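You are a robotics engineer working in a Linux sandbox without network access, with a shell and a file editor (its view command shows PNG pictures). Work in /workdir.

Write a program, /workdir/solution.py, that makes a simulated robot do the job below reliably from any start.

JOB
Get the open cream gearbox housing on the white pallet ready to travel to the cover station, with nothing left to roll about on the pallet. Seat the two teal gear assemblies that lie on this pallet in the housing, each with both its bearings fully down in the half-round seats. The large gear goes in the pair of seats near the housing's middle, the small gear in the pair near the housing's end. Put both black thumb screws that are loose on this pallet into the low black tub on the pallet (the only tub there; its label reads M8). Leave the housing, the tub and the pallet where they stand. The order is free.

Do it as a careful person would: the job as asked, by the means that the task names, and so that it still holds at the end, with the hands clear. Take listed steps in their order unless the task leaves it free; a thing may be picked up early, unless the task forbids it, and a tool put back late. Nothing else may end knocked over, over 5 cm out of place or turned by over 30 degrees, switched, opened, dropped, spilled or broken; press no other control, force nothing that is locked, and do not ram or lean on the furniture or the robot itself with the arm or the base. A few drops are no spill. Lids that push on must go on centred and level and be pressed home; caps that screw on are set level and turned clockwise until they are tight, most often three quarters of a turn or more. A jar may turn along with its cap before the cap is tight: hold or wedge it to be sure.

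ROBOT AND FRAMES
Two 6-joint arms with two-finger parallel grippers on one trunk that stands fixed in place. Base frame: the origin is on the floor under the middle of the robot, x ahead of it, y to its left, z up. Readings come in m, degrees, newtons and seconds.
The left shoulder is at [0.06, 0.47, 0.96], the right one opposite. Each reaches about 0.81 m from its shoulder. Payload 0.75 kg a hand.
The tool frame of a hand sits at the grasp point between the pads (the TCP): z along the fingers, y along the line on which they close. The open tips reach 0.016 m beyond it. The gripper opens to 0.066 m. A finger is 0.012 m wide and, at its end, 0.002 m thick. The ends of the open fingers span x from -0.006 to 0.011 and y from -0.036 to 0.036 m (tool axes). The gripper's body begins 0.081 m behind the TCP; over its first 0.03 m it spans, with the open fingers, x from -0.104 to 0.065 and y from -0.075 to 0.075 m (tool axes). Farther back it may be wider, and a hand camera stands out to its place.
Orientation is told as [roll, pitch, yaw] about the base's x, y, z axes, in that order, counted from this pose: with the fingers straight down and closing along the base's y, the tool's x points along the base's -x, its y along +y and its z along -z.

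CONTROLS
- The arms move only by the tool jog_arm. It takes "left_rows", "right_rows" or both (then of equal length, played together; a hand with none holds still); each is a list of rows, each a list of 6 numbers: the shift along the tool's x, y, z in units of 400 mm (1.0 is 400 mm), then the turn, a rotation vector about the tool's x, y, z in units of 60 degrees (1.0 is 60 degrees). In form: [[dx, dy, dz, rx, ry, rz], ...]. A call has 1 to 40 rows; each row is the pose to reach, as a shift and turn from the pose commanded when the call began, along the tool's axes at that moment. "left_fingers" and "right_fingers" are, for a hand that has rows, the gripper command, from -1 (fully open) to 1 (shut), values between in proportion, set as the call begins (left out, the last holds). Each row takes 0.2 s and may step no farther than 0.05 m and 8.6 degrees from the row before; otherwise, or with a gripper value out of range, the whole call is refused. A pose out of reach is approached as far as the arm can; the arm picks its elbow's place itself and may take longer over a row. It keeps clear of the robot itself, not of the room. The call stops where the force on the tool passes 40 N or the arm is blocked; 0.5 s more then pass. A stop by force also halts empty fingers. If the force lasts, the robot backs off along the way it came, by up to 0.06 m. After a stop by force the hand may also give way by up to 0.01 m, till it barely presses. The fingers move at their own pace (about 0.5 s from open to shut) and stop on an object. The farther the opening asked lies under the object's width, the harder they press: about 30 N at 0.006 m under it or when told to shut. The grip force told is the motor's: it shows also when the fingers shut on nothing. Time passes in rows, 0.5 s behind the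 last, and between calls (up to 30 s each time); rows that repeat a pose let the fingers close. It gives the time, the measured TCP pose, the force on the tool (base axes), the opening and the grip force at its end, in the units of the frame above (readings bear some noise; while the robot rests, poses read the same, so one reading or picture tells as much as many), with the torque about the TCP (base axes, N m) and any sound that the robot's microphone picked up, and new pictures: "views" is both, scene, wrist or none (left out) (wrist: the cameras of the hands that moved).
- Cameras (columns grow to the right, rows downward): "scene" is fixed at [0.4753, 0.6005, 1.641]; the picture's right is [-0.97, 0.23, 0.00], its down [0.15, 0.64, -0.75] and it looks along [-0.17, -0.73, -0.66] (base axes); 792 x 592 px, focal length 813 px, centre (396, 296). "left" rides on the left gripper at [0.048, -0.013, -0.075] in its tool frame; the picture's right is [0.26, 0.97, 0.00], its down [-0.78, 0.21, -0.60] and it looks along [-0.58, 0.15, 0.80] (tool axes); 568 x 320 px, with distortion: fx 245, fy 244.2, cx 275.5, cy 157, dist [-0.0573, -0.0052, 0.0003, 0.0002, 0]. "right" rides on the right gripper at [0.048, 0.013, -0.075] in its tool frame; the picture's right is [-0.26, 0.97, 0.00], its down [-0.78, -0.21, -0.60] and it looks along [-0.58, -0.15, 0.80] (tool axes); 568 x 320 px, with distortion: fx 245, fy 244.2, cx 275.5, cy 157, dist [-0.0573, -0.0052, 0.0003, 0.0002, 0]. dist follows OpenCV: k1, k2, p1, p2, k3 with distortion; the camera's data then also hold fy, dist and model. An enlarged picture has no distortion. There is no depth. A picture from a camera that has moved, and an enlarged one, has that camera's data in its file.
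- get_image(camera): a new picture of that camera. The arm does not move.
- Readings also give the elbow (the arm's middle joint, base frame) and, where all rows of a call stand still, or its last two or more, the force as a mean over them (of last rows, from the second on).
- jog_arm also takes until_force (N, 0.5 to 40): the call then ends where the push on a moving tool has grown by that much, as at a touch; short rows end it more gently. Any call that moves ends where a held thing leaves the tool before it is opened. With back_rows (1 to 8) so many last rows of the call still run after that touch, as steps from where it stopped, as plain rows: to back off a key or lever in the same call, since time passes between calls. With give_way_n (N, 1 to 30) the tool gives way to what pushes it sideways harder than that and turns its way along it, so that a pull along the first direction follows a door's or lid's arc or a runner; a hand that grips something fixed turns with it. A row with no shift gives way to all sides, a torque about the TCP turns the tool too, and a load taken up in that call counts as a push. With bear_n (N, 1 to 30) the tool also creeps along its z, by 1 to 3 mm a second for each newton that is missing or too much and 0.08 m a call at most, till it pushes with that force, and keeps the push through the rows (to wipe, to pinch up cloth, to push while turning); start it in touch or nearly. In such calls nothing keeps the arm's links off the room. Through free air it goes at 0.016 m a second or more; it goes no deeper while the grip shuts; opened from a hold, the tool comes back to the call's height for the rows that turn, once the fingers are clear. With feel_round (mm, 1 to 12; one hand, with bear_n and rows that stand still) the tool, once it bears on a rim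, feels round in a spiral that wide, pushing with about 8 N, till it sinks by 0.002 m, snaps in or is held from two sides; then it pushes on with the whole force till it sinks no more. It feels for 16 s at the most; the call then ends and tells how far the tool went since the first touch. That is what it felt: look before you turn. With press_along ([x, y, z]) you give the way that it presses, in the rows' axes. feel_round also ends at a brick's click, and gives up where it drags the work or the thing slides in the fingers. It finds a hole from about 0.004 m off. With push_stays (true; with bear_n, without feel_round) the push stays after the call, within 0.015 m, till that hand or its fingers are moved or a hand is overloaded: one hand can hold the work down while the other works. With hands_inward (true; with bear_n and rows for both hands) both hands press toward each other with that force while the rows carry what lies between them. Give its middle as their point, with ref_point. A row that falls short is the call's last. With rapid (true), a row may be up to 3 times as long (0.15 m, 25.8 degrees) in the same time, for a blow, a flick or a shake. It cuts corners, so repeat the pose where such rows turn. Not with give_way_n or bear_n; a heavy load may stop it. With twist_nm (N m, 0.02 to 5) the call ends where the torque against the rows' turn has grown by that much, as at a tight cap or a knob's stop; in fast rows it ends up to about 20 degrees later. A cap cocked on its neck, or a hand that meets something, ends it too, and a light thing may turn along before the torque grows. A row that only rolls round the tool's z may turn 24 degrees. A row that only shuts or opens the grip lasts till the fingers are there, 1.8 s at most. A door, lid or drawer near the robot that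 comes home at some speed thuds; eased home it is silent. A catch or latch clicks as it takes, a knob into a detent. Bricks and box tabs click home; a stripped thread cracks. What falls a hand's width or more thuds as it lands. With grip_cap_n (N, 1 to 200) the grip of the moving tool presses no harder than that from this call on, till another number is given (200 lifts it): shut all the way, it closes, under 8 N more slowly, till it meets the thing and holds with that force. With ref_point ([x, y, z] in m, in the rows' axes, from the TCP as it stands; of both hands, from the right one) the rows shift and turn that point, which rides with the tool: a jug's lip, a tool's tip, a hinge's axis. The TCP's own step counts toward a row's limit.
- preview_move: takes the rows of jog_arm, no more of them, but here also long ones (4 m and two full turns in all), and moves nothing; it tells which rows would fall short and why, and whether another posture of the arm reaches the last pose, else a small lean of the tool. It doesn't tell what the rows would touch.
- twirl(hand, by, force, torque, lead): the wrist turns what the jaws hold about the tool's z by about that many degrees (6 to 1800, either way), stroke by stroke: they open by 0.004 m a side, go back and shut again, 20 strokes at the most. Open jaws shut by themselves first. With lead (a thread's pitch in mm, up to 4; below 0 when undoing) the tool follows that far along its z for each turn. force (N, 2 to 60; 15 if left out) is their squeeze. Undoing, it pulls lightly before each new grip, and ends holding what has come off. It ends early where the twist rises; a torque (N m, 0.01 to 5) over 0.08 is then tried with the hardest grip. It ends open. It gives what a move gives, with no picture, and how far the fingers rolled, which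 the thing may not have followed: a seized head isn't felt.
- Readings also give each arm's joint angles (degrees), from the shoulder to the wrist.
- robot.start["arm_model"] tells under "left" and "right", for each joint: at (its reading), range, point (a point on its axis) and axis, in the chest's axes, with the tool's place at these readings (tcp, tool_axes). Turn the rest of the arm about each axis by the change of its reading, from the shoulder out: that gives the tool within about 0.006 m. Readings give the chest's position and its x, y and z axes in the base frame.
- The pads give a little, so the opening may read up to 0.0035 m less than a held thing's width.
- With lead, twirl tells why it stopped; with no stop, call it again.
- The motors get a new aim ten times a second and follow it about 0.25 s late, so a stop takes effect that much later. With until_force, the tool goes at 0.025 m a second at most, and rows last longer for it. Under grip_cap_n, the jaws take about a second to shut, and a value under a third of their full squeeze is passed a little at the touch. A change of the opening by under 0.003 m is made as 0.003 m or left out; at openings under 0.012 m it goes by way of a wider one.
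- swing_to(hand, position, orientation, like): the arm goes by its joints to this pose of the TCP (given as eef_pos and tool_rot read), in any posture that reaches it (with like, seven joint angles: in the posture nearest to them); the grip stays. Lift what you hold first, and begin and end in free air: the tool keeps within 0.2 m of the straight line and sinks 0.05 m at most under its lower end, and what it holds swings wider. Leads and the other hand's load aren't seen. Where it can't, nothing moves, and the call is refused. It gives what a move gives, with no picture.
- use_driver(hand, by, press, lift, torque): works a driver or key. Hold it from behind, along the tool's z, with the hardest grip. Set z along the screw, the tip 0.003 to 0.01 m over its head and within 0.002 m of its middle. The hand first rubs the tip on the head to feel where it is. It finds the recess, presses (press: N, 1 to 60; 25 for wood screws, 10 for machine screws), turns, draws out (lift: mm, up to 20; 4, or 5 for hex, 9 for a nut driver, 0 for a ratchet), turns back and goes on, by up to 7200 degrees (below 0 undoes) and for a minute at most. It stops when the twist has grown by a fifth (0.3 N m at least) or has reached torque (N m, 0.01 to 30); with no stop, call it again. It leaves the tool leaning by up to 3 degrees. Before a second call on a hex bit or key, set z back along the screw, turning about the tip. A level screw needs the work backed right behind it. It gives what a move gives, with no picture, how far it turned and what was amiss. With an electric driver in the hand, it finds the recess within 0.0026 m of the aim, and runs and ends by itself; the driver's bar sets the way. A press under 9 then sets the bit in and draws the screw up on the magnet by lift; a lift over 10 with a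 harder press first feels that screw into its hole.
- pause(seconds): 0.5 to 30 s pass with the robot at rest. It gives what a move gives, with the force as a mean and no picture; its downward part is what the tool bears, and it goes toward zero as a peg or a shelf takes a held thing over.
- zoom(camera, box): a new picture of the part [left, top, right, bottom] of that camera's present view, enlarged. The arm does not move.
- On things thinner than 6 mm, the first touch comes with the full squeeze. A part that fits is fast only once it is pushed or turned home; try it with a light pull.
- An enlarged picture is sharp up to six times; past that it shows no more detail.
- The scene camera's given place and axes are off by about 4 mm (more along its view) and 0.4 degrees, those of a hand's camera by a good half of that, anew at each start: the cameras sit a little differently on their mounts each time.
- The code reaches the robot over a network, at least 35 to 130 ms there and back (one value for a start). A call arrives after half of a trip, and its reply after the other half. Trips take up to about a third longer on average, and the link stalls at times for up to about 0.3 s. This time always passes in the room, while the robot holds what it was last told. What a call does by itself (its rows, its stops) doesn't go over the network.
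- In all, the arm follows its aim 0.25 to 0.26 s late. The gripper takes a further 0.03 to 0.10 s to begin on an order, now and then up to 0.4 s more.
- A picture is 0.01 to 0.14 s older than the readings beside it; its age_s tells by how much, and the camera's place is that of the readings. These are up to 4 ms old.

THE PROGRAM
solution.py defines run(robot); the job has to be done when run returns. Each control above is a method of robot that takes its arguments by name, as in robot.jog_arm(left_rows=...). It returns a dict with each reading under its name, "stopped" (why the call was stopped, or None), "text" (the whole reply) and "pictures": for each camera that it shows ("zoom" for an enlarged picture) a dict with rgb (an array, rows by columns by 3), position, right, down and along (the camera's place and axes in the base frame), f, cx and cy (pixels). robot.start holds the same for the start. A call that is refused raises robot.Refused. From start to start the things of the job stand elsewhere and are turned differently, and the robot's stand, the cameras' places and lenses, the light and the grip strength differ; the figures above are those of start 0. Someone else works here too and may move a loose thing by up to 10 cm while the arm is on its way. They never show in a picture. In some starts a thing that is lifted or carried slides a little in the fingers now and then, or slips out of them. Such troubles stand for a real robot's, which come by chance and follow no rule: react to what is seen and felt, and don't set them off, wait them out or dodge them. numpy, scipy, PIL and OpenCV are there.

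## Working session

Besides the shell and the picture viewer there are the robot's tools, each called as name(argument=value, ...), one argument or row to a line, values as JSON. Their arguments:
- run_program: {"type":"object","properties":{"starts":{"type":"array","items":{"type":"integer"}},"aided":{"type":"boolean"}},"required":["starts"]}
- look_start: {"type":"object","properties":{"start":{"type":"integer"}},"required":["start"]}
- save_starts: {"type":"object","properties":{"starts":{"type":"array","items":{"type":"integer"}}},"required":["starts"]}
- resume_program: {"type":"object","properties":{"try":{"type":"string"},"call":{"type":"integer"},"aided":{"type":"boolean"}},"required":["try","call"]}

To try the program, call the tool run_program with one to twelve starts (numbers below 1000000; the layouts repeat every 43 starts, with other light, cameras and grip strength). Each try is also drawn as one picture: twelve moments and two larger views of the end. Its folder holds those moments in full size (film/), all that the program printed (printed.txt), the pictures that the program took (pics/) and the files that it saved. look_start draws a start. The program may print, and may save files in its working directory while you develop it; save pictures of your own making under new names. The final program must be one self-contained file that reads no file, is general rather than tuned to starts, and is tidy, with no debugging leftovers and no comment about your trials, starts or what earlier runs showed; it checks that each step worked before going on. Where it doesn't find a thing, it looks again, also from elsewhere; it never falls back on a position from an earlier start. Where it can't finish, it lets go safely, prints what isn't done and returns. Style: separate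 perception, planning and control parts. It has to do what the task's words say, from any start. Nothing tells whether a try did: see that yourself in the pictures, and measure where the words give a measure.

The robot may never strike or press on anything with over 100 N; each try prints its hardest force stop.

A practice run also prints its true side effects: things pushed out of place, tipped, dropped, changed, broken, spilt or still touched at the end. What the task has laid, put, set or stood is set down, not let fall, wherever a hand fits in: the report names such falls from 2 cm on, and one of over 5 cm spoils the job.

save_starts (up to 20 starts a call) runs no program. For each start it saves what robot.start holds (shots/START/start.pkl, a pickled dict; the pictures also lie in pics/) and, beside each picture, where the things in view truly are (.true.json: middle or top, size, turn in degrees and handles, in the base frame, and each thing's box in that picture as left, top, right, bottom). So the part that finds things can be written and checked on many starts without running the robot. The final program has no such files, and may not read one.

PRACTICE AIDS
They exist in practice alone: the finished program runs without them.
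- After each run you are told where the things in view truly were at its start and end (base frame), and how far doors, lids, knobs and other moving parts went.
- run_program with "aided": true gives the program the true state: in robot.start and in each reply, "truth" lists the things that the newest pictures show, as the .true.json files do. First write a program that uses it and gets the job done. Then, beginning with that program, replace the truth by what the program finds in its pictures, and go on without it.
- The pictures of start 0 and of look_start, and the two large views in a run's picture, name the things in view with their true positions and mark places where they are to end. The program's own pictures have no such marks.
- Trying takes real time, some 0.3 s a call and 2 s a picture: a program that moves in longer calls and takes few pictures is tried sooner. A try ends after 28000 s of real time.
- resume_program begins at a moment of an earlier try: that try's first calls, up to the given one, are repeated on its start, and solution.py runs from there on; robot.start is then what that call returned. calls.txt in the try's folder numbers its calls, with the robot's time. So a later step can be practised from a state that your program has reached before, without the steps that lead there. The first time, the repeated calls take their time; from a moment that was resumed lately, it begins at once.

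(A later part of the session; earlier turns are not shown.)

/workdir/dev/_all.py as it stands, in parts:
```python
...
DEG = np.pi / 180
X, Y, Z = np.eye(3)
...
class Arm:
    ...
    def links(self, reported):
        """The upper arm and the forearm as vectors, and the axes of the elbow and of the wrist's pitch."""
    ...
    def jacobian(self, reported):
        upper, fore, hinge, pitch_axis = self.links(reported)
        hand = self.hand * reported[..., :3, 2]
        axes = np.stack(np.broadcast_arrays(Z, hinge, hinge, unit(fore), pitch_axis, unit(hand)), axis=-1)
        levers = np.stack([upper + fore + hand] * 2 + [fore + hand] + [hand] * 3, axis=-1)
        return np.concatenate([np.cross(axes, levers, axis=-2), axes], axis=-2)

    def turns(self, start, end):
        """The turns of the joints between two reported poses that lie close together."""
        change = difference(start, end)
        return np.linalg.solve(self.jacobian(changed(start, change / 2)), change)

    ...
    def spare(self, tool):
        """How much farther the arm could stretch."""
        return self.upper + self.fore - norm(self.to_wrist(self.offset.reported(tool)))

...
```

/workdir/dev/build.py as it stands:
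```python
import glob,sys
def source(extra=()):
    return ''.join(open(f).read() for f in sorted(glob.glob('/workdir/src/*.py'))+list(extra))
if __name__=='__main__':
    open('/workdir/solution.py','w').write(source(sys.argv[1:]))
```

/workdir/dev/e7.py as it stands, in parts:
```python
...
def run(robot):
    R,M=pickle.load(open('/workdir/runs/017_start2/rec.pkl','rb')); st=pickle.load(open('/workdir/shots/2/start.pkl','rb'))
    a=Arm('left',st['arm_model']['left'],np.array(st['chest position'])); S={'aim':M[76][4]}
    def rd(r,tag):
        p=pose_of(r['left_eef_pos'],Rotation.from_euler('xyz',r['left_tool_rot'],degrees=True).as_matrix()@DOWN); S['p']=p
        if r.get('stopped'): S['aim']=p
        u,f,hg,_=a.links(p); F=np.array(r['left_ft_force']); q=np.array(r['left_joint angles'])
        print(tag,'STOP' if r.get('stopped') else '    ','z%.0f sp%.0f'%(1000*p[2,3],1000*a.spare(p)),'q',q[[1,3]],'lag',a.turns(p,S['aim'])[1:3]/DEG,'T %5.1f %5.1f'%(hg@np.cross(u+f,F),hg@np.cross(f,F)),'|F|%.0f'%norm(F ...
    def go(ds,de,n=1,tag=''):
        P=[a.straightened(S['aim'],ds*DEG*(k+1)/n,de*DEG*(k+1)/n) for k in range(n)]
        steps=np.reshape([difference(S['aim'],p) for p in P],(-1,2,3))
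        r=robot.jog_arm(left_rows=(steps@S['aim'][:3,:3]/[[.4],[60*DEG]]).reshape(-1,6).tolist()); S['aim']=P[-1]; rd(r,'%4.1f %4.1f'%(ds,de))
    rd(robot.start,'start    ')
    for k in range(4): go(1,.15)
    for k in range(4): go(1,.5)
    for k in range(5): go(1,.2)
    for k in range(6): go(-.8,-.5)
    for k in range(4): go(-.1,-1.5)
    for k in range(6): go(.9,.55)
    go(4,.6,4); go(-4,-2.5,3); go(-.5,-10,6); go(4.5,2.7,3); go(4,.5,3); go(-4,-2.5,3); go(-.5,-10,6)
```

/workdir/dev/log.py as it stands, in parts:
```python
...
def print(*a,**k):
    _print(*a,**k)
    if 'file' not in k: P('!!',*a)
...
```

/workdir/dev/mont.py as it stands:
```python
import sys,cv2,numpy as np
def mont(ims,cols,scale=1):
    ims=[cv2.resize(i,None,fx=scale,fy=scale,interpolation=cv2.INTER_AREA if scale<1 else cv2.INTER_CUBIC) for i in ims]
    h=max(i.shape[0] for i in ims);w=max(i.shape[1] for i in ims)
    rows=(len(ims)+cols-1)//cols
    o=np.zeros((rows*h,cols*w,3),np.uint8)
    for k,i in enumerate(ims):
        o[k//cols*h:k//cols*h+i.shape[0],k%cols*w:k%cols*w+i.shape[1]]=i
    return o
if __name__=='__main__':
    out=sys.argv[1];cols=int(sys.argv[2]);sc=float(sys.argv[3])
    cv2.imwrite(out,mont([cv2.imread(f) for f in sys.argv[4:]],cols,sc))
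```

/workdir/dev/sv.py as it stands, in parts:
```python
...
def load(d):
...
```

resume_program(
  try="017_start2",
  call=162,
)

```text
start 2: the program ran to its end; ended at 333 s after 36 calls; force stops 0; side effects: gearset big shaft is still touched; gearset big does not stay where it was left; picture: runs/018_start2/film.png
truly, at the start (base frame, m): small gear assembly middle [0.523, 0.127, 0.944], turned 180.0 degrees; near housing's input seat top [0.495, -0.093, 0.974], turned 180.0 degrees; large gear assembly middle [0.673, 0.102, 0.966], turned 180.0 degrees; near housing's output seat top [0.495, -0.027, 0.974], turned 180.0 degrees; thumb screw middle [0.427, 0.107, 0.937], turned 134.0 degrees; parts tub middle [0.677, -0.064, 0.946], turned 100.0 degrees; thumb screw middle [0.392, -0.149, 0.937], turned 13.0 degrees; track roller middle [0.41, -0.165, 0.88], turned to 0.0 degrees (shut 0.0, open 360.0); gearbox housing middle [0.495, -0.041, 0.959], turned 180.0 degrees; track roller middle [0.41, -0.21, 0.88], turned to 0.0 degrees (shut 0.0, open 360.0); track roller middle [0.41, -0.256, 0.88], turned to 0.0 degrees (shut 0.0, open 360.0); track roller middle [0.41, -0.301, 0.88], turned to 0.0 degrees (shut 0.0, open 360.0); track roller middle [0.41, -0.347, 0.88], turned to 0.0 degrees (shut 0.0, open 360.0); track roller middle [0.41, -0.392, 0.88], turned to 0.0 degrees (shut 0.0, open 360.0); workpiece pallet middle [0.573, -0.008, 0.907], turned 180.0 degrees; track roller middle [0.41, 0.154, 0.88], turned to 0.0 degrees (shut 0.0, open 360.0)
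truly, at the end (base frame, m): small gear assembly middle [0.492, -0.089, 0.998], turned 179.0 degrees; near housing's input seat top [0.492, -0.089, 0.974], turned 179.0 degrees; large gear assembly middle [0.622, 0.122, 1.001], turned -160.0 degrees; near housing's output seat top [0.493, -0.023, 0.974], turned 179.0 degrees; thumb screw middle [0.695, -0.059, 0.931], turned 141.0 degrees; parts tub middle [0.677, -0.062, 0.946], turned 100.0 degrees; output shaft middle [0.621, 0.122, 1.001], turned to 0.3 degrees (shut 0.0, open 360.0); workpiece pallet middle [0.573, -0.005, 0.907], turned 180.0 degrees; track roller middle [0.736, 0.199, 0.88], turned to 0.0 degrees (shut 0.0, open 360.0); track roller middle [0.736, 0.245, 0.88], turned to 0.0 degrees (shut 0.0, open 360.0); gearbox housing middle [0.493, -0.037, 0.959], turned 179.0 degrees; track roller middle [0.41, 0.154, 0.88], turned to 11.3 degrees (shut 0.0, open 360.0); track roller middle [0.41, 0.199, 0.88], turned to 0.0 degrees (shut 0.0, open 360.0); input shaft middle [0.496, -0.089, 0.998], turned to 23.5 degrees (shut 0.0, open 360.0); track roller middle [0.41, 0.245, 0.88], turned to 0.0 degrees (shut 0.0, open 360.0); track roller middle [0.41, -0.574, 0.88], turned to -0.0 degrees (shut 0.0, open 360.0)
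truly, parts that move: track roller turns from 0 (shut) to 360 (open) degrees: 0 at the start, 0 to 0 on the way, 0 at the end; track roller turns from 0 (shut) to 360 (open) degrees: 0 at the start, 0 to 0 on the way, 0 at the end; track roller turns from 0 (shut) to 360 (open) degrees: 0 at the start, 0 to 0 on the way, 0 at the end; track roller turns from 0 (shut) to 360 (open) degrees: 0 at the start, 0 to 0 on the way, 0 at the end; track roller turns from 0 (shut) to 360 (open) degrees: 0 at the start, 0 to 0 on the way, 0 at the end; track roller turns from 0 (shut) to 360 (open) degrees: 0 at the start, 0 to 0 on the way, 0 at the end; track roller turns from 0 (shut) to 360 (open) degrees: 0 at the start, 0 to 11.3 on the way, 11.3 at the end; track roller turns from 0 (shut) to 360 (open) degrees: -0 at the start, -0 to -0 on the way, -0 at the end
     z1043 sp25 q [ 46.00  44.10] lag [ -3.76  -1.63] T   7.4   2.6 |F|18
 1.0  0.5      z1057 sp24 q [ 44.70  43.80] lag [ -3.56  -1.72] T   7.5   3.8 |F|13
 1.0  0.2      z1067 sp24 q [ 43.80  43.50] lag [ -3.65  -1.66] T   7.4   3.7 |F|13
 1.0  0.2      z1078 sp24 q [ 42.80  43.40] lag [ -3.63  -1.66] T   7.0   3.5 |F|12
 1.0  0.2      z1089 sp23 q [ 41.60  43.30] lag [ -3.49  -1.77] T   7.1   3.2 |F|13
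 1.0  0.2      z1100 sp23 q [ 40.60  43.20] lag [ -3.38  -1.91] T   6.5   3.4 |F|11
 1.0  0.2      z1111 sp23 q [ 39.50  42.80] lag [ -3.40  -1.70] T   7.1   3.5 |F|12
-0.8 -0.5      z1114 sp23 q [ 39.30  42.80] lag [ -2.38  -1.24] T   3.6   0.8 |F|13
-0.8 -0.5      z1112 sp24 q [ 39.30  43.50] lag [ -1.58  -1.45] T   2.2  -0.1 |F|15
-0.8 -0.5      z1113 sp24 q [ 39.30  43.80] lag [ -0.83  -1.10] T   0.3  -0.1 |F|3
-0.8 -0.5      z1109 sp25 q [ 39.60  44.30] lag [ -0.23  -1.14] T  -1.2  -1.0 |F|5
-0.8 -0.5      z1098 sp25 q [ 40.60  44.60] lag [ -0.42  -0.95] T  -1.4  -0.9 |F|4
-0.8 -0.5      z1088 sp26 q [ 41.50  45.00] lag [ -0.50  -0.91] T  -1.2  -0.8 |F|3
-0.1 -1.5      z1080 sp28 q [ 41.80  45.90] lag [ -0.73  -0.41] T  -2.0  -1.4 |F|6
-0.1 -1.5      z1070 sp29 q [ 42.20  47.00] lag [ -1.00   0.01] T  -0.5  -0.7 |F|5
-0.1 -1.5      z1062 sp31 q [ 42.30  48.40] lag [ -1.15   0.33] T  -1.0  -0.9 |F|4
-0.1 -1.5      z1050 sp35 q [ 42.40  50.40] lag [ -1.11  -0.26] T  -0.2  -0.8 |F|7
 0.9  0.6      z1048 sp35 q [ 42.40  50.30] lag [ -1.98  -0.83] T   1.8   2.9 |F|20
 0.9  0.6      z1047 sp35 q [ 42.40  50.10] lag [ -2.87  -1.17] T   4.1   3.1 |F|13
 0.9  0.6      z1049 sp33 q [ 42.40  49.50] lag [ -3.75  -1.10] T   6.3   3.4 |F|12
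 0.9  0.6      z1058 sp32 q [ 41.70  48.90] lag [ -4.02  -0.96] T   7.2   3.7 |F|13
 0.9  0.6      z1072 sp31 q [ 40.70  48.30] lag [ -3.93  -0.82] T   7.0   3.6 |F|12
 0.9  0.6      z1083 sp31 q [ 39.80  47.70] lag [ -3.84  -1.06] T   6.8   3.6 |F|12
 4.0  0.6      z1125 sp29 q [ 35.60  47.20] lag [ -3.76  -0.85] T   7.2   3.7 |F|13
-4.0 -2.5      z1110 sp32 q [ 36.80  49.00] lag [ -0.84  -0.26] T  -0.9  -0.8 |F|4
-0.5 -10.0      z1055 sp52 q [ 37.20  59.00] lag [ -0.79  -0.19] T  -0.8  -1.0 |F|5
 4.5  2.7      z1073 sp48 q [ 35.50  57.40] lag [ -3.52  -1.44] T   6.3   3.4 |F|12
 4.0  0.5      z1111 sp48 q [ 31.40  57.10] lag [ -3.48  -1.66] T   6.5   3.5 |F|12
-4.0 -2.5      z1100 sp50 q [ 32.80  57.90] lag [ -0.84   0.02] T  -1.2  -1.1 |F|5
-0.5 -10.0      z1044 sp73 q [ 33.30  68.00] lag [ -0.85  -0.00] T  -1.0  -1.0 |F|4
```

```bash
cd /workdir && head -12 runs/018_start2/printed.txt; cat dev/u9.py
```

```text
start          z1009 sp28 q [ 49.30  46.00] lag [ -0.09  -1.33] T  -3.1   1.1 |F|30
 1.0  0.1      z1010 sp27 q [ 49.30  45.80] lag [ -1.17  -1.13] T  -0.6   0.9 |F|13
 1.0  0.1      z1010 sp26 q [ 49.30  45.30] lag [ -2.16  -0.79] T   1.3   1.5 |F|10
 1.0  0.1      z1010 sp26 q [ 49.20  45.10] lag [ -2.95  -1.01] T   4.9   1.9 |F|10
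 1.0  0.1      z1011 sp26 q [ 48.90  44.90] lag [ -3.79  -0.79] T   6.4   3.1 |F|11
 1.0  0.5      z1018 sp25 q [ 48.30  44.40] lag [ -4.10  -0.94] T   7.5   3.7 |F|13
 1.0  0.5      z1031 sp25 q [ 47.20  44.20] lag [ -4.08  -0.93] T   7.5   3.5 |F|13
 1.0  0.5      z1043 sp25 q [ 46.00  44.10] lag [ -3.76  -1.63] T   7.4   2.6 |F|18
 1.0  0.5      z1057 sp24 q [ 44.70  43.80] lag [ -3.56  -1.72] T   7.5   3.8 |F|13
 1.0  0.2      z1067 sp24 q [ 43.80  43.50] lag [ -3.65  -1.66] T   7.4   3.7 |F|13
 1.0  0.2      z1078 sp24 q [ 42.80  43.40] lag [ -3.63  -1.66] T   7.0   3.5 |F|12
 1.0  0.2      z1089 sp23 q [ 41.60  43.30] lag [ -3.49  -1.77] T   7.1   3.2 |F|13
from lib import *
import glob
rows=collections.defaultdict(list)
for d in sorted(glob.glob('/workdir/runs/01[1-9]*')):
  try: R,M=pickle.load(open(d+'/rec.pkl','rb'))
  except Exception: continue
  for h in('left','right'):
    A=ARMS[h]; k0=0
    for n,s,g,e,a0,a1,Lr,k,load,ok,*F in M:
        if n!=h: continue
        if not ok: break
        if k>9: continue
        lag=A.turns(e,a1)/DEG; mv=A.turns(s,e)/DEG; J=A.jacobian(e); u,f,hi,p=A.links(e)
        lever=(carry_over(e[:3,:3]@(TIPS+.01*Z))@J)[2]; span=dot(np.cross(u,-Z),hi)
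        for j in range(6):
            if abs(mv[j])>.4: rows[j].append((np.sign(mv[j]),lever[j],span,{'l':2,'s':1}.get((load or '-')[0],0),lag[j],hash(d+h),J[2,j]))
for j in range(6):
    a=np.array(rows[j]); 
    for sg in(-1,1):
        b=a[a[:,0]==sg]; Xm=np.stack([np.ones(len(b)),b[:,2] if j==1 else b[:,1]*(j>1),b[:,1]*(b[:,3]==1),b[:,1]*(b[:,3]==2)],1)
        c=np.linalg.lstsq(Xm,b[:,4],rcond=1e-4)[0]; r=b[:,4]-Xm@c
        per=[np.mean(r[(b[:,5]==x)]) for x in set(b[:,5]) if (b[:,5]==x).sum()>3]
        print(j,sg,len(b),(b[:,3]==1).sum(),(b[:,3]==2).sum(),c,'res %.2f'%r.std(),'between runs %.2f'%np.std(per),'mean lever %.2f'%b[:,1].mean())
```

```bash
cd /workdir/dev && cat > v1.py <<'E'
from lib import *
import glob
np.set_printoptions(precision=2,suppress=True,linewidth=250,formatter={'float':lambda x:'%5.2f'%x})
print(glob.glob('/workdir/runs/*/cal.pkl'))
for f in glob.glob('/workdir/runs/*/cal.pkl'):
    out=pickle.load(open(f,'rb'))
    if 'tag' not in out[0] or 'torque' not in out[0]: continue
    for h in('left','right'):
        A=ARMS[h]; o=[x for x in out if x['hand']==h and not x['stop']]
        lag=np.array([A.turns(x['reported'],x['aim'])/DEG for x in o]); tau=np.array([A.jacobian(x['reported']).T@np.append(x['force'],x['torque']) for x in o])
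        sw=np.array([a['tag']=='swing' and b['tag']=='swing' for a,b in zip(o,o[1:])])
        if sw.sum()<3: continue
        dl,dt=np.diff(lag,axis=0)[sw],np.diff(tau,axis=0)[sw]
        k=-(dl*dt).sum(0)/(dl*dl).sum(0); print(f,h,'k',k,'res deg',(dt/k+dl).std(0),'dl',dl.std(0),'tau',abs(dt).mean(0)/2)
        r=lag+tau/k
        for x,y in zip(o,r):
            if x['tag'] in('go','park'): print('   ',x['tag'],x['n'],y)
E
python v1.py
```

```text
['/workdir/runs/012_start13/cal.pkl', '/workdir/runs/012_start4/cal.pkl']
/workdir/runs/012_start13/cal.pkl left k [ 0.90  0.96  6.68 -0.17 -5.71  0.16] res deg [ 0.88  5.47  0.61  4.37  0.74  0.51] dl [ 0.28  1.86  1.15  0.32  0.56  0.40] tau [ 0.36  2.62  4.02  0.30  1.98  0.04]
    go 8 [-0.79 -2.05 -0.08  1.10 -0.05 -0.25]
    go 27 [-0.26  3.02  0.40  2.67 -1.01 -0.47]
    go 27 [-0.55  3.04  0.47  2.44 -0.81 -0.01]
    go 36 [ 1.20  2.14  0.41  1.30 -1.06 -0.50]
    go 36 [ 0.85  2.37  0.12  2.03 -0.92 -0.32]
    go 15 [-0.65 -1.85  0.11 -0.78 -0.18 -0.44]
    go 13 [-0.50  2.52  0.31 -0.00 -0.88 -0.28]
    go 23 [ 0.48 -1.04 -0.20  2.95 -0.01  0.15]
    go 16 [ 0.07  2.37  0.29  0.63 -0.56  0.07]
    go 32 [-0.69 -0.74 -0.38  1.23 -0.16 -0.23]
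    go 32 [-1.71  0.79 -0.71 -2.51 -0.52 -0.04]
    go 11 [-0.42 -0.19 -0.06 -0.40  0.62 -0.98]
    go 25 [ 0.32  2.82  0.13  0.14 -0.49  0.84]
    go 25 [ 0.32  2.71  0.10  0.22 -0.36  0.67]
    go 41 [-1.29  2.65  1.00 -2.45 -1.20  0.64]
    go 41 [-3.00  3.10  0.81 -3.24 -1.08  0.35]
    park 29 [-0.77 -0.28 -0.65  2.68  0.44 -0.49]
    park 29 [-1.96  1.36 -1.07  2.97 -0.25 -1.26]
/workdir/runs/012_start13/cal.pkl right k [-7.65  1.18  8.61 -0.44 -1.95  0.13] res deg [ 0.20  3.13  0.45  1.09  2.34  0.58] dl [ 0.18  2.09  0.72  0.40  0.62  0.52] tau [ 0.70  2.09  3.27  0.23  1.70  0.05]
    park 7 [-0.10 -0.70 -0.16 -1.24  0.30  0.11]
    go 29 [-0.14  1.15  0.14  0.65 -1.78 -0.20]
    go 29 [ 0.18  1.44 -0.28 -0.39 -2.05  0.41]
    go 26 [-0.72 -1.37  0.17  0.72  1.47 -0.45]
    go 26 [-0.42 -1.30 -0.13  0.90  1.49 -0.10]
    go 28 [-0.29 -1.09 -0.09  0.49  0.72 -0.50]
    go 28 [-0.25 -1.18 -0.10 -0.11  0.64 -0.90]
    go 11 [-0.16  0.67 -0.36  0.53 -1.42 -0.76]
    go 12 [-0.07  1.54 -0.16  0.35 -1.16 -0.33]
    go 16 [-0.39  1.51 -0.36 -2.19 -0.52  0.45]
    park 18 [ 0.43  1.09 -0.78 -1.36  0.01  0.68]
/workdir/runs/012_start4/cal.pkl left k [ 2.29  0.45  6.91  0.18 -4.46  0.01] res deg [ 0.72 11.20  0.76  4.12  1.32  7.85] dl [ 0.35  2.12  1.21  0.58  0.59  0.54] tau [ 0.64  2.18  4.67  0.32  2.67  0.05]
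    go 33 [-0.10 -6.24  0.14  0.32 -0.31 -0.91]
    go 33 [ 0.09 -2.22  0.21 -0.25 -0.41 -1.16]
    go 9 [-0.74 -1.18 -0.69  3.50  0.70 -2.62]
    go 25 [-0.01  8.50  0.37 -0.27 -1.21  2.58]
    go 25 [ 0.05  8.43  0.29 -0.76 -1.03 -2.63]
    go 19 [-0.72  6.20 -0.24  0.88 -1.17 -5.11]
    go 13 [ 0.22 -0.54 -0.68 -1.49  1.04  8.66]
    go 8 [ 0.31  4.17 -0.48 -1.55 -0.11 -4.23]
    go 13 [-0.06 -1.36 -0.39  1.86  0.53  5.88]
    go 7 [-0.24  3.23  0.29 -0.94 -0.72 -4.10]
    go 27 [-1.06  0.59 -0.55  2.60  0.83 -4.05]
    go 27 [-0.90 -0.49 -0.55  2.86  0.66 -6.87]
    go 28 [ 0.68  4.17 -0.13 -2.88 -0.31 -6.29]
    go 28 [ 0.54  4.52  0.27 -2.64 -0.60  4.88]
    go 17 [-1.10  6.26  0.04  3.69 -0.85  7.16]
    park 29 [-1.35 -0.54 -0.65 -0.60  1.04  0.09]
    park 29 [-1.41  2.16 -0.40 -0.27 -0.55  0.04]
/workdir/runs/012_start4/cal.pkl right k [ 0.79  0.91  5.72  0.46  3.84  0.09] res deg [ 1.72  5.12  1.20  1.94  1.41  1.18] dl [ 0.33  1.79  0.82  0.41  0.45  0.40] tau [ 0.60  2.13  3.90  0.43  2.25  0.05]
    park 21 [ 2.03  0.81 -0.47 -1.09  0.53  1.61]
    go 28 [ 0.88  2.52  0.30 -1.42  0.60 -0.90]
    go 28 [-0.10  1.93  0.22 -1.60  0.56 -0.76]
    go 24 [-1.62  0.25 -0.63 -0.37 -0.36  0.19]
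    go 12 [-1.37  1.39  0.54  0.62  0.96  0.85]
    go 24 [ 1.79 -0.81 -0.60 -0.43 -0.78 -0.49]
    go 19 [ 0.05  0.58 -0.58  0.06 -0.83 -0.66]
    go 26 [ 0.62  4.79  0.47 -0.53  1.63  0.93]
    go 26 [ 0.64  2.61  0.29 -0.47  1.10  0.22]
    park 26 [ 1.73 -0.77 -1.12 -0.94  0.15  1.36]
    park 26 [ 2.13 -0.48 -0.90 -0.13  0.11  1.28]
```

```bash
cd /workdir/dev && cat > v1.py <<'E'
from lib import *
import glob
np.set_printoptions(precision=2,suppress=True,linewidth=250,formatter={'float':lambda x:'%5.2f'%x})
def tq(A,p,F,T):
    u,f,hg,pa=A.links(p); J=A.jacobian(p)
    return np.array([Z@np.cross(u+f,F),hg@np.cross(u+f,F),hg@np.cross(f,F),*(J[3:,3:].T@T)])
if __name__=='__main__':
  for f in glob.glob('/workdir/runs/*/cal.pkl'):
    out=pickle.load(open(f,'rb'))
    for h in('left','right'):
        A=ARMS[h]; o=[x for x in out if x['hand']==h]
        ok=np.array([not x['stop'] for x in o])
        lag=np.array([A.turns(x['reported'],x['aim'])/DEG for x in o]); tau=np.array([tq(A,x['reported'],np.array(x['force']),np.array(x['torque'])) for x in o])
        sw=np.array([a['tag']=='swing' and b['tag']=='swing' for a,b in zip(o,o[1:])])&ok[1:]&ok[:-1]
        dl,dt=np.diff(lag,axis=0)[sw],np.diff(tau,axis=0)[sw]
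        k=-(dl*dt).sum(0)/(dl*dl).sum(0); print(f,h,'stops',(~ok).sum(),'k',k,'res deg',(dt/k+dl).std(0),'dl',dl.std(0),'tau',abs(dt).mean(0)/2)
        r=lag+tau/k
        if 'start4' in f:
          for x,y in zip(o,r):
            if x['tag'] in('go','park','hold') or x['stop']: print('   ',x['tag'],x['n'],y,'STOP' if x['stop'] else '')
E
python v1.py
```

```text
/workdir/runs/012_start13/cal.pkl left stops 0 k [ 1.54  2.48  3.24  0.23  0.95  0.16] res deg [ 0.32  0.50  0.53  0.72  0.39  0.51] dl [ 0.28  1.86  1.15  0.32  0.56  0.40] tau [ 0.26  2.35  2.01  0.08  0.32  0.04]
/workdir/runs/012_start13/cal.pkl right stops 0 k [ 0.05  2.08  4.11  0.12  1.01  0.13] res deg [10.97  0.33  0.39  1.25  0.41  0.58] dl [ 0.18  2.09  0.72  0.40  0.62  0.52] tau [ 0.24  2.17  1.65  0.07  0.37  0.05]
/workdir/runs/012_start4/cal.pkl left stops 0 k [ 1.25  2.56  3.33  0.15  1.03  0.01] res deg [ 0.40  0.40  0.41  0.81  0.38  7.85] dl [ 0.35  2.12  1.21  0.58  0.59  0.54] tau [ 0.28  2.73  2.04  0.07  0.36  0.05]
    go 33 [-0.15 -0.33 -0.08 -0.03 -0.13 -0.91] 
    go 33 [-0.05 -0.29 -0.03 -0.14 -0.13 -1.16] 
    hold 1 [-0.34  0.08 -0.70  0.03  0.22 -2.83] 
    go 9 [-0.13  0.02 -0.63 -0.26  0.41 -2.62] 
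    hold 1 [ 0.43  0.37 -0.89 -0.28  0.50  4.12] 
    go 25 [-0.35 -0.26 -0.19  1.12 -0.25  2.58] 
    go 25 [-0.17  0.05 -0.14 -0.03 -0.17 -2.63] 
    hold 1 [-0.39 -0.73  1.19  0.98 -0.73  3.16] 
    go 19 [-0.21 -0.25 -0.74 -0.24  0.33 -5.11] 
    hold 1 [-0.20 -0.47  0.50 -0.13 -0.32  0.20] 
    go 13 [-0.42 -0.19 -0.47  1.43 -0.03  8.66] 
    hold 1 [-0.09 -0.50 -0.10  0.51 -0.27 -3.46] 
    go 8 [ 0.02  0.19 -0.56  0.18  0.33 -4.23] 
    hold 1 [-0.38 -0.11 -0.56  0.43  0.40 -1.96] 
    go 13 [ 0.04 -0.37 -0.20  1.13  0.10  5.88] 
    hold 1 [-0.68 -0.42 -0.26  0.39  0.10 -6.37] 
    go 7 [-0.46 -0.17  0.13  0.34 -0.23 -4.10] 
    hold 1 [-0.45 -0.40 -0.12  0.83  0.24 -0.86] 
    go 27 [-0.56  0.07 -0.42  0.54  0.47 -4.05] 
    go 27 [-0.33 -0.08 -0.49 -0.37  0.40 -6.87] 
    hold 1 [-0.01  0.30 -0.43 -0.27  0.23 -9.26] 
    go 28 [ 0.26  0.05 -0.22 -0.73  0.42 -6.29] 
    go 28 [ 0.04  0.01  0.21  0.79 -0.13  4.88] 
    hold 1 [ 0.14  0.01 -0.08  0.32 -0.03 -0.69] 
    go 17 [-0.21 -0.07 -0.31  0.95 -0.01  7.16] 
    park 29 [-1.53 -0.23 -0.45  0.46  0.23  0.09] 
    park 29 [-1.47 -0.26 -0.33  0.62  0.23  0.04] 
/workdir/runs/012_start4/cal.pkl right stops 0 k [ 1.39  2.58  3.42  0.34  0.82  0.09] res deg [ 0.35  0.22  0.53  0.44  0.51  1.18] dl [ 0.33  1.79  0.82  0.41  0.45  0.40] tau [ 0.30  2.31  1.67  0.10  0.27  0.05]
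    park 21 [ 1.87 -0.38 -0.64 -1.75  0.41  1.61] 
    go 28 [-0.03  0.30  0.03 -0.55  0.21 -0.90] 
    go 28 [-0.59 -0.04 -0.12 -0.28  0.19 -0.76] 
    hold 1 [-0.15 -0.11  0.60 -0.02 -0.60  0.07] 
    go 24 [ 0.00  0.34 -0.31 -0.62 -0.08  0.19] 
    hold 1 [ 0.36  0.32 -0.28 -0.33  0.09  0.99] 
    go 12 [ 0.42 -0.20  0.24 -0.49  0.19  0.85] 
    hold 1 [ 0.46 -0.19  0.05 -0.83  0.02 -0.06] 
    go 24 [ 0.26  0.20 -0.20  0.05  0.05 -0.49] 
    hold 1 [ 0.06 -0.00 -0.56  0.08  0.54 -1.19] 
    go 19 [ 0.72  0.78 -0.34 -0.93 -0.71 -0.66] 
    hold 1 [ 0.87  0.59 -0.67 -1.37 -0.20  1.34] 
    go 26 [ 0.52  0.14 -0.16 -0.83  0.02  0.93] 
    go 26 [ 0.57 -0.39 -0.36 -0.93  0.38  0.22] 
    hold 1 [ 0.37 -0.46  0.25 -0.49  0.08  0.53] 
    park 26 [ 1.82  0.06 -0.80 -1.19  0.42  1.36] 
    park 26 [ 1.94 -0.15 -0.61 -0.90  0.21  1.28] 
```

```bash
cd /workdir/dev && cat > v2.py <<'E'
from v1 import *
R,M=pickle.load(open(sys.argv[1]+'/rec.pkl','rb')); h=sys.argv[2]; lo,hi=int(sys.argv[3]),int(sys.argv[4]); A=ARMS[h]
K=np.array([1.4,2.5,3.4,.2,.95,.13])
for i,(n,s,g,e,a0,a1,L,k,load,ok,F) in enumerate(M):
    if n!=h or not lo<=i<hi: continue
    t=tq(A,e,F[:3],F[3:]); lag=A.turns(e,a1)/DEG
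    print(i,'%2d'%k,(load or '-')[:1],'ok ' if ok else 'STP','sp%3.0f'%(1000*A.spare(e)),'ask',A.turns(s,g)[1:3]/DEG,'miss',A.turns(g,e)[1:3]/DEG,'T',t[1:3],'off',(lag+t/K)[[0,1,2,4]])
E
python v2.py ../runs/017_start2 left 0 78; grep -n confirm ../runs/017_start2/log.txt | head -8; head -c 700 ../runs/017_start2/swing.txt
```

```text
0 11 - ok  sp185 ask [-14.83 16.64] miss [ 0.75 -0.17] T [ 1.85 -1.99] off [-0.28  0.17 -0.27  0.23]
31 27 - ok  sp 48 ask [60.70 -43.50] miss [-0.06  0.22] T [ 2.11 -1.34] off [ 0.31 -1.19 -0.22  0.20]
32  6 - ok  sp 53 ask [ 1.99  2.39] miss [ 0.87 -0.03] T [-2.45  1.51] off [ 0.43 -1.61  0.46 -0.63]
33  3 - ok  sp 60 ask [ 0.53  2.73] miss [ 0.69  0.44] T [-2.37 -1.99] off [ 0.07 -1.16 -0.78  0.18]
34  1 - ok  sp 60 ask [-0.01  0.01] miss [ 0.05  0.12] T [-1.80  0.52] off [ 0.31 -1.33 -0.35  0.06]
35  1 - ok  sp 59 ask [-0.22 -0.28] miss [ 0.22 -0.01] T [ 3.39  2.16] off [-0.11 -1.28 -0.16 -0.29]
36  4 s ok  sp 48 ask [-0.42 -4.64] miss [ 0.26  0.03] T [ 4.65  3.07] off [ 0.11 -1.02  0.07 -0.21]
37 10 s ok  sp 33 ask [ 0.19 -6.98] miss [ 1.10 -0.45] T [-0.38  0.43] off [ 0.27 -1.51  0.25 -0.19]
38  6 s ok  sp 29 ask [ 2.40 -2.78] miss [ 0.33  0.55] T [-1.49  2.05] off [-0.03 -1.21 -0.51  0.23]
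39  2 s ok  sp 29 ask [ 1.47 -0.29] miss [ 0.21  0.41] T [-1.47  1.51] off [ 0.05 -0.83 -1.00  0.23]
40  1 s ok  sp 28 ask [-0.01  0.02] miss [ 0.40 -0.43] T [-0.05  1.98] off [-0.26 -1.06 -0.31 -0.41]
41  1 s ok  sp 28 ask [-0.59 -0.00] miss [ 0.52 -0.16] T [ 5.05  2.84] off [ 0.03 -1.35  0.23 -0.10]
42  1 s ok  sp 27 ask [-0.03  0.04] miss [ 0.11 -0.29] T [ 6.02  1.28] off [-0.14 -1.16  0.45 -0.29]
43 20 s ok  sp 36 ask [-0.82  4.63] miss [ 0.01  0.60] T [ 5.59 -0.16] off [ 0.23 -0.87 -0.97  0.37]
44  1 s ok  sp 38 ask [-0.52  2.06] miss [ 0.36 -0.51] T [ 5.23 -0.71] off [ 0.17 -1.44 -0.37  0.10]
45  2 - ok  sp 34 ask [ 0.00 -2.68] miss [-0.17  0.04] T [ 4.68  2.58] off [ 0.05 -0.70 -0.82  0.33]
46  6 - ok  sp 40 ask [-3.80  3.18] miss [-0.62 -0.03] T [ 4.08  0.00] off [-0.22 -0.91 -0.55 -0.11]
47  6 - ok  sp 33 ask [-0.97 -2.98] miss [-0.68 -0.50] T [ 4.04  0.72] off [ 0.61 -0.84 -0.60  0.14]
48 31 - ok  sp180 ask [-63.85 46.30] miss [ 0.39 -1.20] T [-2.02  0.41] off [-0.04 -1.07 -0.00 -0.12]
72 32 - ok  sp 54 ask [64.62 -34.57] miss [ 0.27 -0.44] T [-2.39 -1.74] off [ 0.35 -1.33 -0.40 -0.11]
73  7 - ok  sp 40 ask [ 4.59 -5.08] miss [ 0.35 -1.29] T [-2.13  0.64] off [ 0.33 -1.77  0.29 -0.11]
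74  4 - ok  sp 30 ask [ 4.47 -5.48] miss [-0.09 -0.46] T [-3.15  1.01] off [ 0.11 -1.51 -0.68  0.16]
75  2 - ok  sp 28 ask [ 1.43 -1.53] miss [-0.31  0.64] T [-2.93  0.90] off [ 0.28 -1.15 -1.48  0.49]
76  4 l ok  sp 27 ask [-2.67 -0.34] miss [ 2.11  0.64] T [ 4.66  0.81] off [ 0.18 -0.90 -0.47  0.10]
77  4 l ok  sp 25 ask [-2.11 -0.64] miss [ 1.87 -0.66] T [11.15  4.27] off [-0.03  0.30  0.37 -0.24]
2:  confirm [-0.1 -0.3 -1.4 -0.   0.2  0.4] lag [-0.2 -0.6  0.1  0.  -0.  -0. ] t3.8
4:  confirm [ 1.9 -1.   0.  -0.6 -0.3 -0.4] lag [ 0.2  0.  -0.  -0.2 -0.2  0.1] t10.0
40:  confirm [-1.  -0.4  0.2  0.1  0.1 -0. ] lag [-0.2 -1.  -0.8 -0.1  0.3 -0.1] t88.2
73:  confirm [-0.5 -0.7  0.2  0.   0.   0. ] lag [-0.3 -1.1 -0.6 -0.   0.2 -0.5] t156.9
118:  confirm [ 0.1  0.1  0.1  0.1 -0.1  0. ] lag [-0.  -0.2 -0.1  0.2 -0.4  0.1] t211.9
176:  confirm [-0.6 -1.   0.2  0.   0.   0. ] lag [-0.2 -0.7 -0.3 -0.1 -0.3 -0.1] t280.4
221:  confirm [-1.   1.6 -0.2  1.   0.7  0.8] lag [-0.2 -0.3 -0.6  0.1 -0.  -0.2] t332.5
285:  confirm [-0.5  2.   0.5  0.8  0.9  0.9] lag [-0.1  0.2 -0.8  0.1  0.1 -0. ] t400.3
0.2, 0.1, -1.1]
right_torque: [0.08, 0.08, 0.04]
right_finger_gap: 0.066
right_gripper_force: 0.1
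right_joint angles: [59.6, 11.3, 0.0, 55.7, -0.1, 113.6, 59.5]
right_elbow: [0.1191, -0.3689, 1.242]
chest position: [-0.0001, -0.0, 0.96]
chest axes: [[1.0, 0.0, 0.0], [0.0, 1.0, 0.0], [0.0, 0.0, 1.0]]
4, -0.4, 4.7]
right_torque: [0.37, 0.25, 0.07]
right_finger_gap: 0.066
right_gripper_force: 0.1
right_joint angles: [-37.3, -27.7, 0.0, 103.0, 0.5, 104.7, -0.4]
right_elbow: [-0.009, -0.418, 1.2528]
chest position: [-0.0001, -0.0, 0.96]
chest axes: [[1.0, 0.0, 0.0], [0.0, 1.0, 0.0], [0.0, 0.0, 1.0]]
.2, -8.0]
right_torque: [-0.18, -0.41, -0.03]
right_finger_gap: 0.0282
right_gripper_force: 0.0
ri
```

```bash
cd /workdir && python - <<'E'
s=open('dev/e7.py').read()
i=s.index("    for k in range(4): go(1,.15)")
s=s[:i]+"""    go(6.3,1.0,2); go(0,0); go(0,0); go(-3.5,-1.5,1); go(0,0); go(5.5,1,1); go(0,0); go(0,0); go(-3.5,-1.5,3); rd(robot.pause(seconds=5),'pause    '); go(5.5,1.5,4); go(0,0); go(0,0)
    go(-4,-2,3); go(-3,-1,3); go(7,2,2); go(0,0); go(4,1,2); go(0,0); go(6,1.5,2); go(0,0)
"""
open('dev/e7b.py','w').write(s)
E
python dev/build.py dev/e7b.py
```

```text
(no output)
```

resume_program(
  try="017_start2",
  call=162,
)

```text
start 2: the program crashed; ended at 305 s after 6 calls; force stops 0; side effects: gearset big shaft is still touched; picture: runs/019_start2/film.png
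truly, at the start (base frame, m): small gear assembly middle [0.523, 0.127, 0.944], turned 180.0 degrees; near housing's input seat top [0.495, -0.093, 0.974], turned 180.0 degrees; large gear assembly middle [0.673, 0.102, 0.966], turned 180.0 degrees; near housing's output seat top [0.495, -0.027, 0.974], turned 180.0 degrees; thumb screw middle [0.427, 0.107, 0.937], turned 134.0 degrees; parts tub middle [0.677, -0.064, 0.946], turned 100.0 degrees; thumb screw middle [0.392, -0.149, 0.937], turned 13.0 degrees; track roller middle [0.41, -0.165, 0.88], turned to 0.0 degrees (shut 0.0, open 360.0); gearbox housing middle [0.495, -0.041, 0.959], turned 180.0 degrees; track roller middle [0.41, -0.21, 0.88], turned to 0.0 degrees (shut 0.0, open 360.0); track roller middle [0.41, -0.256, 0.88], turned to 0.0 degrees (shut 0.0, open 360.0); track roller middle [0.41, -0.301, 0.88], turned to 0.0 degrees (shut 0.0, open 360.0); track roller middle [0.41, -0.347, 0.88], turned to 0.0 degrees (shut 0.0, open 360.0); track roller middle [0.41, -0.392, 0.88], turned to 0.0 degrees (shut 0.0, open 360.0); workpiece pallet middle [0.573, -0.008, 0.907], turned 180.0 degrees; track roller middle [0.41, 0.154, 0.88], turned to 0.0 degrees (shut 0.0, open 360.0)
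truly, at the end (base frame, m): small gear assembly middle [0.492, -0.089, 0.998], turned 179.0 degrees; near housing's input seat top [0.492, -0.089, 0.974], turned 179.0 degrees; large gear assembly middle [0.674, 0.109, 0.979], turned -159.0 degrees; near housing's output seat top [0.493, -0.023, 0.974], turned 179.0 degrees; thumb screw middle [0.695, -0.059, 0.931], turned 141.0 degrees; parts tub middle [0.677, -0.062, 0.946], turned 100.0 degrees; output shaft middle [0.672, 0.108, 0.979], turned to 0.6 degrees (shut 0.0, open 360.0); track roller middle [0.736, 0.245, 0.88], turned to 0.0 degrees (shut 0.0, open 360.0); workpiece pallet middle [0.573, -0.005, 0.907], turned 180.0 degrees; gearbox housing middle [0.493, -0.037, 0.959], turned 179.0 degrees; input shaft middle [0.496, -0.089, 0.998], turned to 23.5 degrees (shut 0.0, open 360.0); track roller middle [0.41, 0.154, 0.88], turned to 11.2 degrees (shut 0.0, open 360.0); track roller middle [0.41, 0.199, 0.88], turned to 0.0 degrees (shut 0.0, open 360.0); track roller middle [0.41, -0.574, 0.88], turned to -0.0 degrees (shut 0.0, open 360.0); track roller middle [0.41, -0.529, 0.88], turned to 0.0 degrees (shut 0.0, open 360.0); track roller middle [0.41, -0.483, 0.88], turned to 0.0 degrees (shut 0.0, open 360.0)
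truly, parts that move: track roller turns from 0 (shut) to 360 (open) degrees: 0 at the start, 0 to 0 on the way, 0 at the end; track roller turns from 0 (shut) to 360 (open) degrees: 0 at the start, 0 to 0 on the way, 0 at the end; track roller turns from 0 (shut) to 360 (open) degrees: 0 at the start, 0 to 0 on the way, 0 at the end; track roller turns from 0 (shut) to 360 (open) degrees: 0 at the start, 0 to 0 on the way, 0 at the end; track roller turns from 0 (shut) to 360 (open) degrees: 0 at the start, 0 to 0 on the way, 0 at the end; track roller turns from 0 (shut) to 360 (open) degrees: 0 at the start, 0 to 0 on the way, 0 at the end; track roller turns from 0 (shut) to 360 (open) degrees: 0 at the start, 0 to 11.3 on the way, 11.2 at the end; output shaft turns from 0 (shut) to 360 (open) degrees: 0.9 at the start, 0.6 to 0.9 on the way, 0.6 at the end
start          z1009 sp28 q [ 49.30  46.00] lag [ -0.02  -1.51] T  -3.7   0.7 |F|28
 6.3  1.0      z1014 sp26 q [ 48.30  44.80] lag [ -5.36  -1.31] T  10.7   4.2 |F|22
 0.0  0.0      z1014 sp26 q [ 48.30  44.80] lag [ -5.38  -1.12] T  10.9   4.1 |F|24
 0.0  0.0      z1015 sp26 q [ 48.20  44.70] lag [ -5.40  -0.97] T  10.5   3.8 |F|24
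-3.5 -1.5      z1022 sp26 q [ 48.20  44.70] lag [ -1.78   0.32] T  -0.3   1.0 |F|13
 0.0  0.0      z1022 sp26 q [ 48.20  44.70] lag [ -1.84   0.44] T  -0.3   0.7 |F|10
Traceback (most recent call last):
  File "solution.py", line 1921, in run
    go(6.3,1.0,2); go(0,0); go(0,0); go(-3.5,-1.5,1); go(0,0); go(5.5,1,1); go(0,0); go(0,0); go(-3.5,-1.5,3); rd(robot.pause(seconds=5),'pause    '); go(5.5,1.5,4); go(0,0); go(0,0)
                                                               ~~^^^^^^^^^
  File "solution.py", line 1919, in go
    r=robot.jog_arm(left_rows=(steps@S['aim'][:3,:3]/[[.4],[60*DEG]]).reshape(-1,6).tolist()); S['aim']=P[-1]; rd(r,'%4.1f %4.1f'%(ds,de))
Refused: row 1 steps farther than a row can; nothing moved
```

```bash
cd /workdir && python - <<'E'
s=open('dev/e7.py').read()
i=s.index("    for k in range(4): go(1,.15)")
s=s[:i]+"""    go(6.3,1.0,2); go(.5,.1); go(.5,.1); go(.5,.1); go(.5,.1); go(1,.3); go(1,.3); go(0,0)
    go(-3.5,-1.5,2); go(6,1.5,2); go(0,0); go(-3.5,-1.5,3); rd(robot.pause(seconds=5),'pause    '); go(5.5,1.5,2); go(0,0)
    go(-4,-2,3); go(-6,-1.5,4); go(7,2,2); go(0,0);go(-4,-2,3); go(-3,-1,4); go(7,2,7); go(0,0); go(-4,-2,3); go(-3,-1,4); go(5.5,2,2); go(2,.5,1); go(4,1,2); go(0,0)
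"""
open('dev/e7b.py','w').write(s)
E
python dev/build.py dev/e7b.py
```

```text
(no output)
```

resume_program(
  try="017_start2",
  call=162,
)

```text
start 2: the program ran to its end; ended at 335 s after 29 calls; force stops 2, the hardest at 40 N; side effects: gearset big shaft is still touched; picture: runs/020_start2/film.png
truly, at the start (base frame, m): small gear assembly middle [0.523, 0.127, 0.944], turned 180.0 degrees; near housing's input seat top [0.495, -0.093, 0.974], turned 180.0 degrees; large gear assembly middle [0.673, 0.102, 0.966], turned 180.0 degrees; near housing's output seat top [0.495, -0.027, 0.974], turned 180.0 degrees; thumb screw middle [0.427, 0.107, 0.937], turned 134.0 degrees; parts tub middle [0.677, -0.064, 0.946], turned 100.0 degrees; thumb screw middle [0.392, -0.149, 0.937], turned 13.0 degrees; track roller middle [0.41, -0.165, 0.88], turned to 0.0 degrees (shut 0.0, open 360.0); gearbox housing middle [0.495, -0.041, 0.959], turned 180.0 degrees; track roller middle [0.41, -0.21, 0.88], turned to 0.0 degrees (shut 0.0, open 360.0); track roller middle [0.41, -0.256, 0.88], turned to 0.0 degrees (shut 0.0, open 360.0); track roller middle [0.41, -0.301, 0.88], turned to 0.0 degrees (shut 0.0, open 360.0); track roller middle [0.41, -0.347, 0.88], turned to 0.0 degrees (shut 0.0, open 360.0); track roller middle [0.41, -0.392, 0.88], turned to 0.0 degrees (shut 0.0, open 360.0); workpiece pallet middle [0.573, -0.008, 0.907], turned 180.0 degrees; track roller middle [0.41, 0.154, 0.88], turned to 0.0 degrees (shut 0.0, open 360.0)
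truly, at the end (base frame, m): small gear assembly middle [0.492, -0.108, 0.998], turned 179.0 degrees; near housing's input seat top [0.492, -0.108, 0.974], turned 179.0 degrees; large gear assembly middle [0.642, 0.119, 0.98], turned -158.0 degrees; near housing's output seat top [0.493, -0.042, 0.974], turned 179.0 degrees; thumb screw middle [0.695, -0.078, 0.931], turned 141.0 degrees; parts tub middle [0.677, -0.081, 0.946], turned 100.0 degrees; output shaft middle [0.641, 0.118, 0.98], turned to 0.0 degrees (shut 0.0, open 360.0); track roller middle [0.736, 0.245, 0.88], turned to 0.0 degrees (shut 0.0, open 360.0); workpiece pallet middle [0.573, -0.023, 0.907], turned 180.0 degrees; gearbox housing middle [0.493, -0.055, 0.959], turned 179.0 degrees; track roller middle [0.41, 0.154, 0.88], turned to -54.7 degrees (shut 0.0, open 360.0); track roller middle [0.41, 0.199, 0.88], turned to 0.0 degrees (shut 0.0, open 360.0); input shaft middle [0.496, -0.108, 0.998], turned to 23.5 degrees (shut 0.0, open 360.0); track roller middle [0.41, -0.574, 0.88], turned to -0.0 degrees (shut 0.0, open 360.0); track roller middle [0.41, -0.529, 0.88], turned to 0.0 degrees (shut 0.0, open 360.0); track roller middle [0.41, -0.483, 0.88], turned to 0.0 degrees (shut 0.0, open 360.0)
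truly, parts that move: track roller turns from 0 (shut) to 360 (open) degrees: 0 at the start, 0 to 0 on the way, 0 at the end; track roller turns from 0 (shut) to 360 (open) degrees: 0 at the start, 0 to 0 on the way, 0 at the end; track roller turns from 0 (shut) to 360 (open) degrees: 0 at the start, 0 to 0 on the way, 0 at the end; track roller turns from 0 (shut) to 360 (open) degrees: 0 at the start, 0 to 0 on the way, 0 at the end; track roller turns from 0 (shut) to 360 (open) degrees: 0 at the start, 0 to 0 on the way, 0 at the end; track roller turns from 0 (shut) to 360 (open) degrees: 0 at the start, 0 to 0 on the way, 0 at the end; track roller turns from 0 (shut) to 360 (open) degrees: 0 at the start, -54.7 to 11.3 on the way, -54.7 at the end; output shaft turns from 0 (shut) to 360 (open) degrees: 0.9 at the start, -0.5 to 0.9 on the way, 0 at the end
 z1009 sp28 q [ 49.30  46.00] lag [ -0.02  -1.51] T  -3.7   0.7 |F|28
 6.3  1.0      z1015 sp26 q [ 48.30  44.60] lag [ -5.42  -0.99] T  10.4   4.1 |F|21
 0.5  0.1      z1016 sp25 q [ 48.30  44.40] lag [ -5.88  -0.91] T  12.5   3.5 |F|38
 0.5  0.1      z1015 sp25 q [ 48.20  44.40] lag [ -6.35  -0.97] T  13.7   4.1 |F|39
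 0.5  0.1      z1016 sp25 q [ 48.20  44.10] lag [ -6.80  -0.78] T  14.5   4.8 |F|37
 0.5  0.1 STOP z1016 sp25 q [ 48.10  44.00] lag [  0.00   0.00] T  -0.1   0.6 |F|8
 1.0  0.3      z1015 sp24 q [ 48.10  44.00] lag [ -1.12  -0.01] T   3.3   0.5 |F|15
 1.0  0.3      z1013 sp24 q [ 48.10  44.10] lag [ -2.09  -0.44] T   7.0   1.1 |F|30
 0.0  0.0      z1013 sp25 q [ 48.10  44.10] lag [ -1.92  -0.75] T   6.8   1.1 |F|29
-3.5 -1.5      z1012 sp26 q [ 48.40  44.90] lag [  1.27   0.08] T  -3.0  -2.0 |F|8
 6.0  1.5      z1028 sp27 q [ 45.80  45.10] lag [ -2.07  -1.88] T   6.9   3.4 |F|12
 0.0  0.0      z1032 sp26 q [ 45.40  45.10] lag [ -1.76  -1.70] T   7.8   2.4 |F|21
-3.5 -1.5      z1029 sp27 q [ 46.10  45.50] lag [  0.99  -0.52] T  -1.2  -1.0 |F|5
pause          z1026 sp27 q [ 46.30  45.70] lag [  0.92  -0.86] T  -1.2  -0.4 |F|3
 5.5  1.5      z1024 sp26 q [ 46.10  44.70] lag [ -4.40  -1.27] T  11.9   3.9 |F|31
 0.0  0.0      z1026 sp25 q [ 46.00  44.40] lag [ -4.42  -0.89] T  11.7   4.3 |F|27
-4.0 -2.0 STOP z1028 sp25 q [ 45.90  44.50] lag [  0.00   0.00] T   0.2   0.7 |F|7
-6.0 -1.5      z1014 sp25 q [ 48.60  44.60] lag [  3.25   1.38] T -10.9  -5.7 |F|19
 7.0  2.0      z1015 sp25 q [ 47.10  44.10] lag [ -2.16  -0.26] T   5.8   3.0 |F|10
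 0.0  0.0      z1015 sp25 q [ 47.10  44.00] lag [ -2.17  -0.10] T   5.9   3.0 |F|10
-4.0 -2.0      z1014 sp27 q [ 47.20  45.70] lag [  1.63   0.39] T  -4.6  -2.7 |F|9
-3.0 -1.0      z1012 sp27 q [ 48.20  46.00] lag [  3.66   1.09] T -11.9  -5.5 |F|21
 7.0  2.0      z1012 sp27 q [ 46.60  45.60] lag [ -1.78  -0.57] T   6.5   0.6 |F|31
 0.0  0.0      z1012 sp27 q [ 46.60  45.60] lag [ -1.74  -0.57] T   6.0   0.5 |F|30
-4.0 -2.0      z1011 sp30 q [ 46.50  47.70] lag [  2.27  -0.52] T  -5.8  -3.4 |F|12
-3.0 -1.0      z1009 sp29 q [ 48.10  46.80] lag [  3.91   1.03] T -13.5  -4.8 |F|31
 5.5  2.0      z1008 sp29 q [ 46.90  46.70] lag [ -0.64  -0.59] T   3.0   0.1 |F|16
 2.0  0.5      z1009 sp28 q [ 46.50  46.40] lag [ -1.99  -1.01] T   6.5   3.4 |F|12
 4.0  1.0      z1022 sp25 q [ 45.80  44.30] lag [ -5.42   0.28] T  13.1   4.5 |F|32
 0.0  0.0      z1022 sp25 q [ 45.70  44.20] lag [ -5.36   0.28] T  13.1   4.2 |F|34
```

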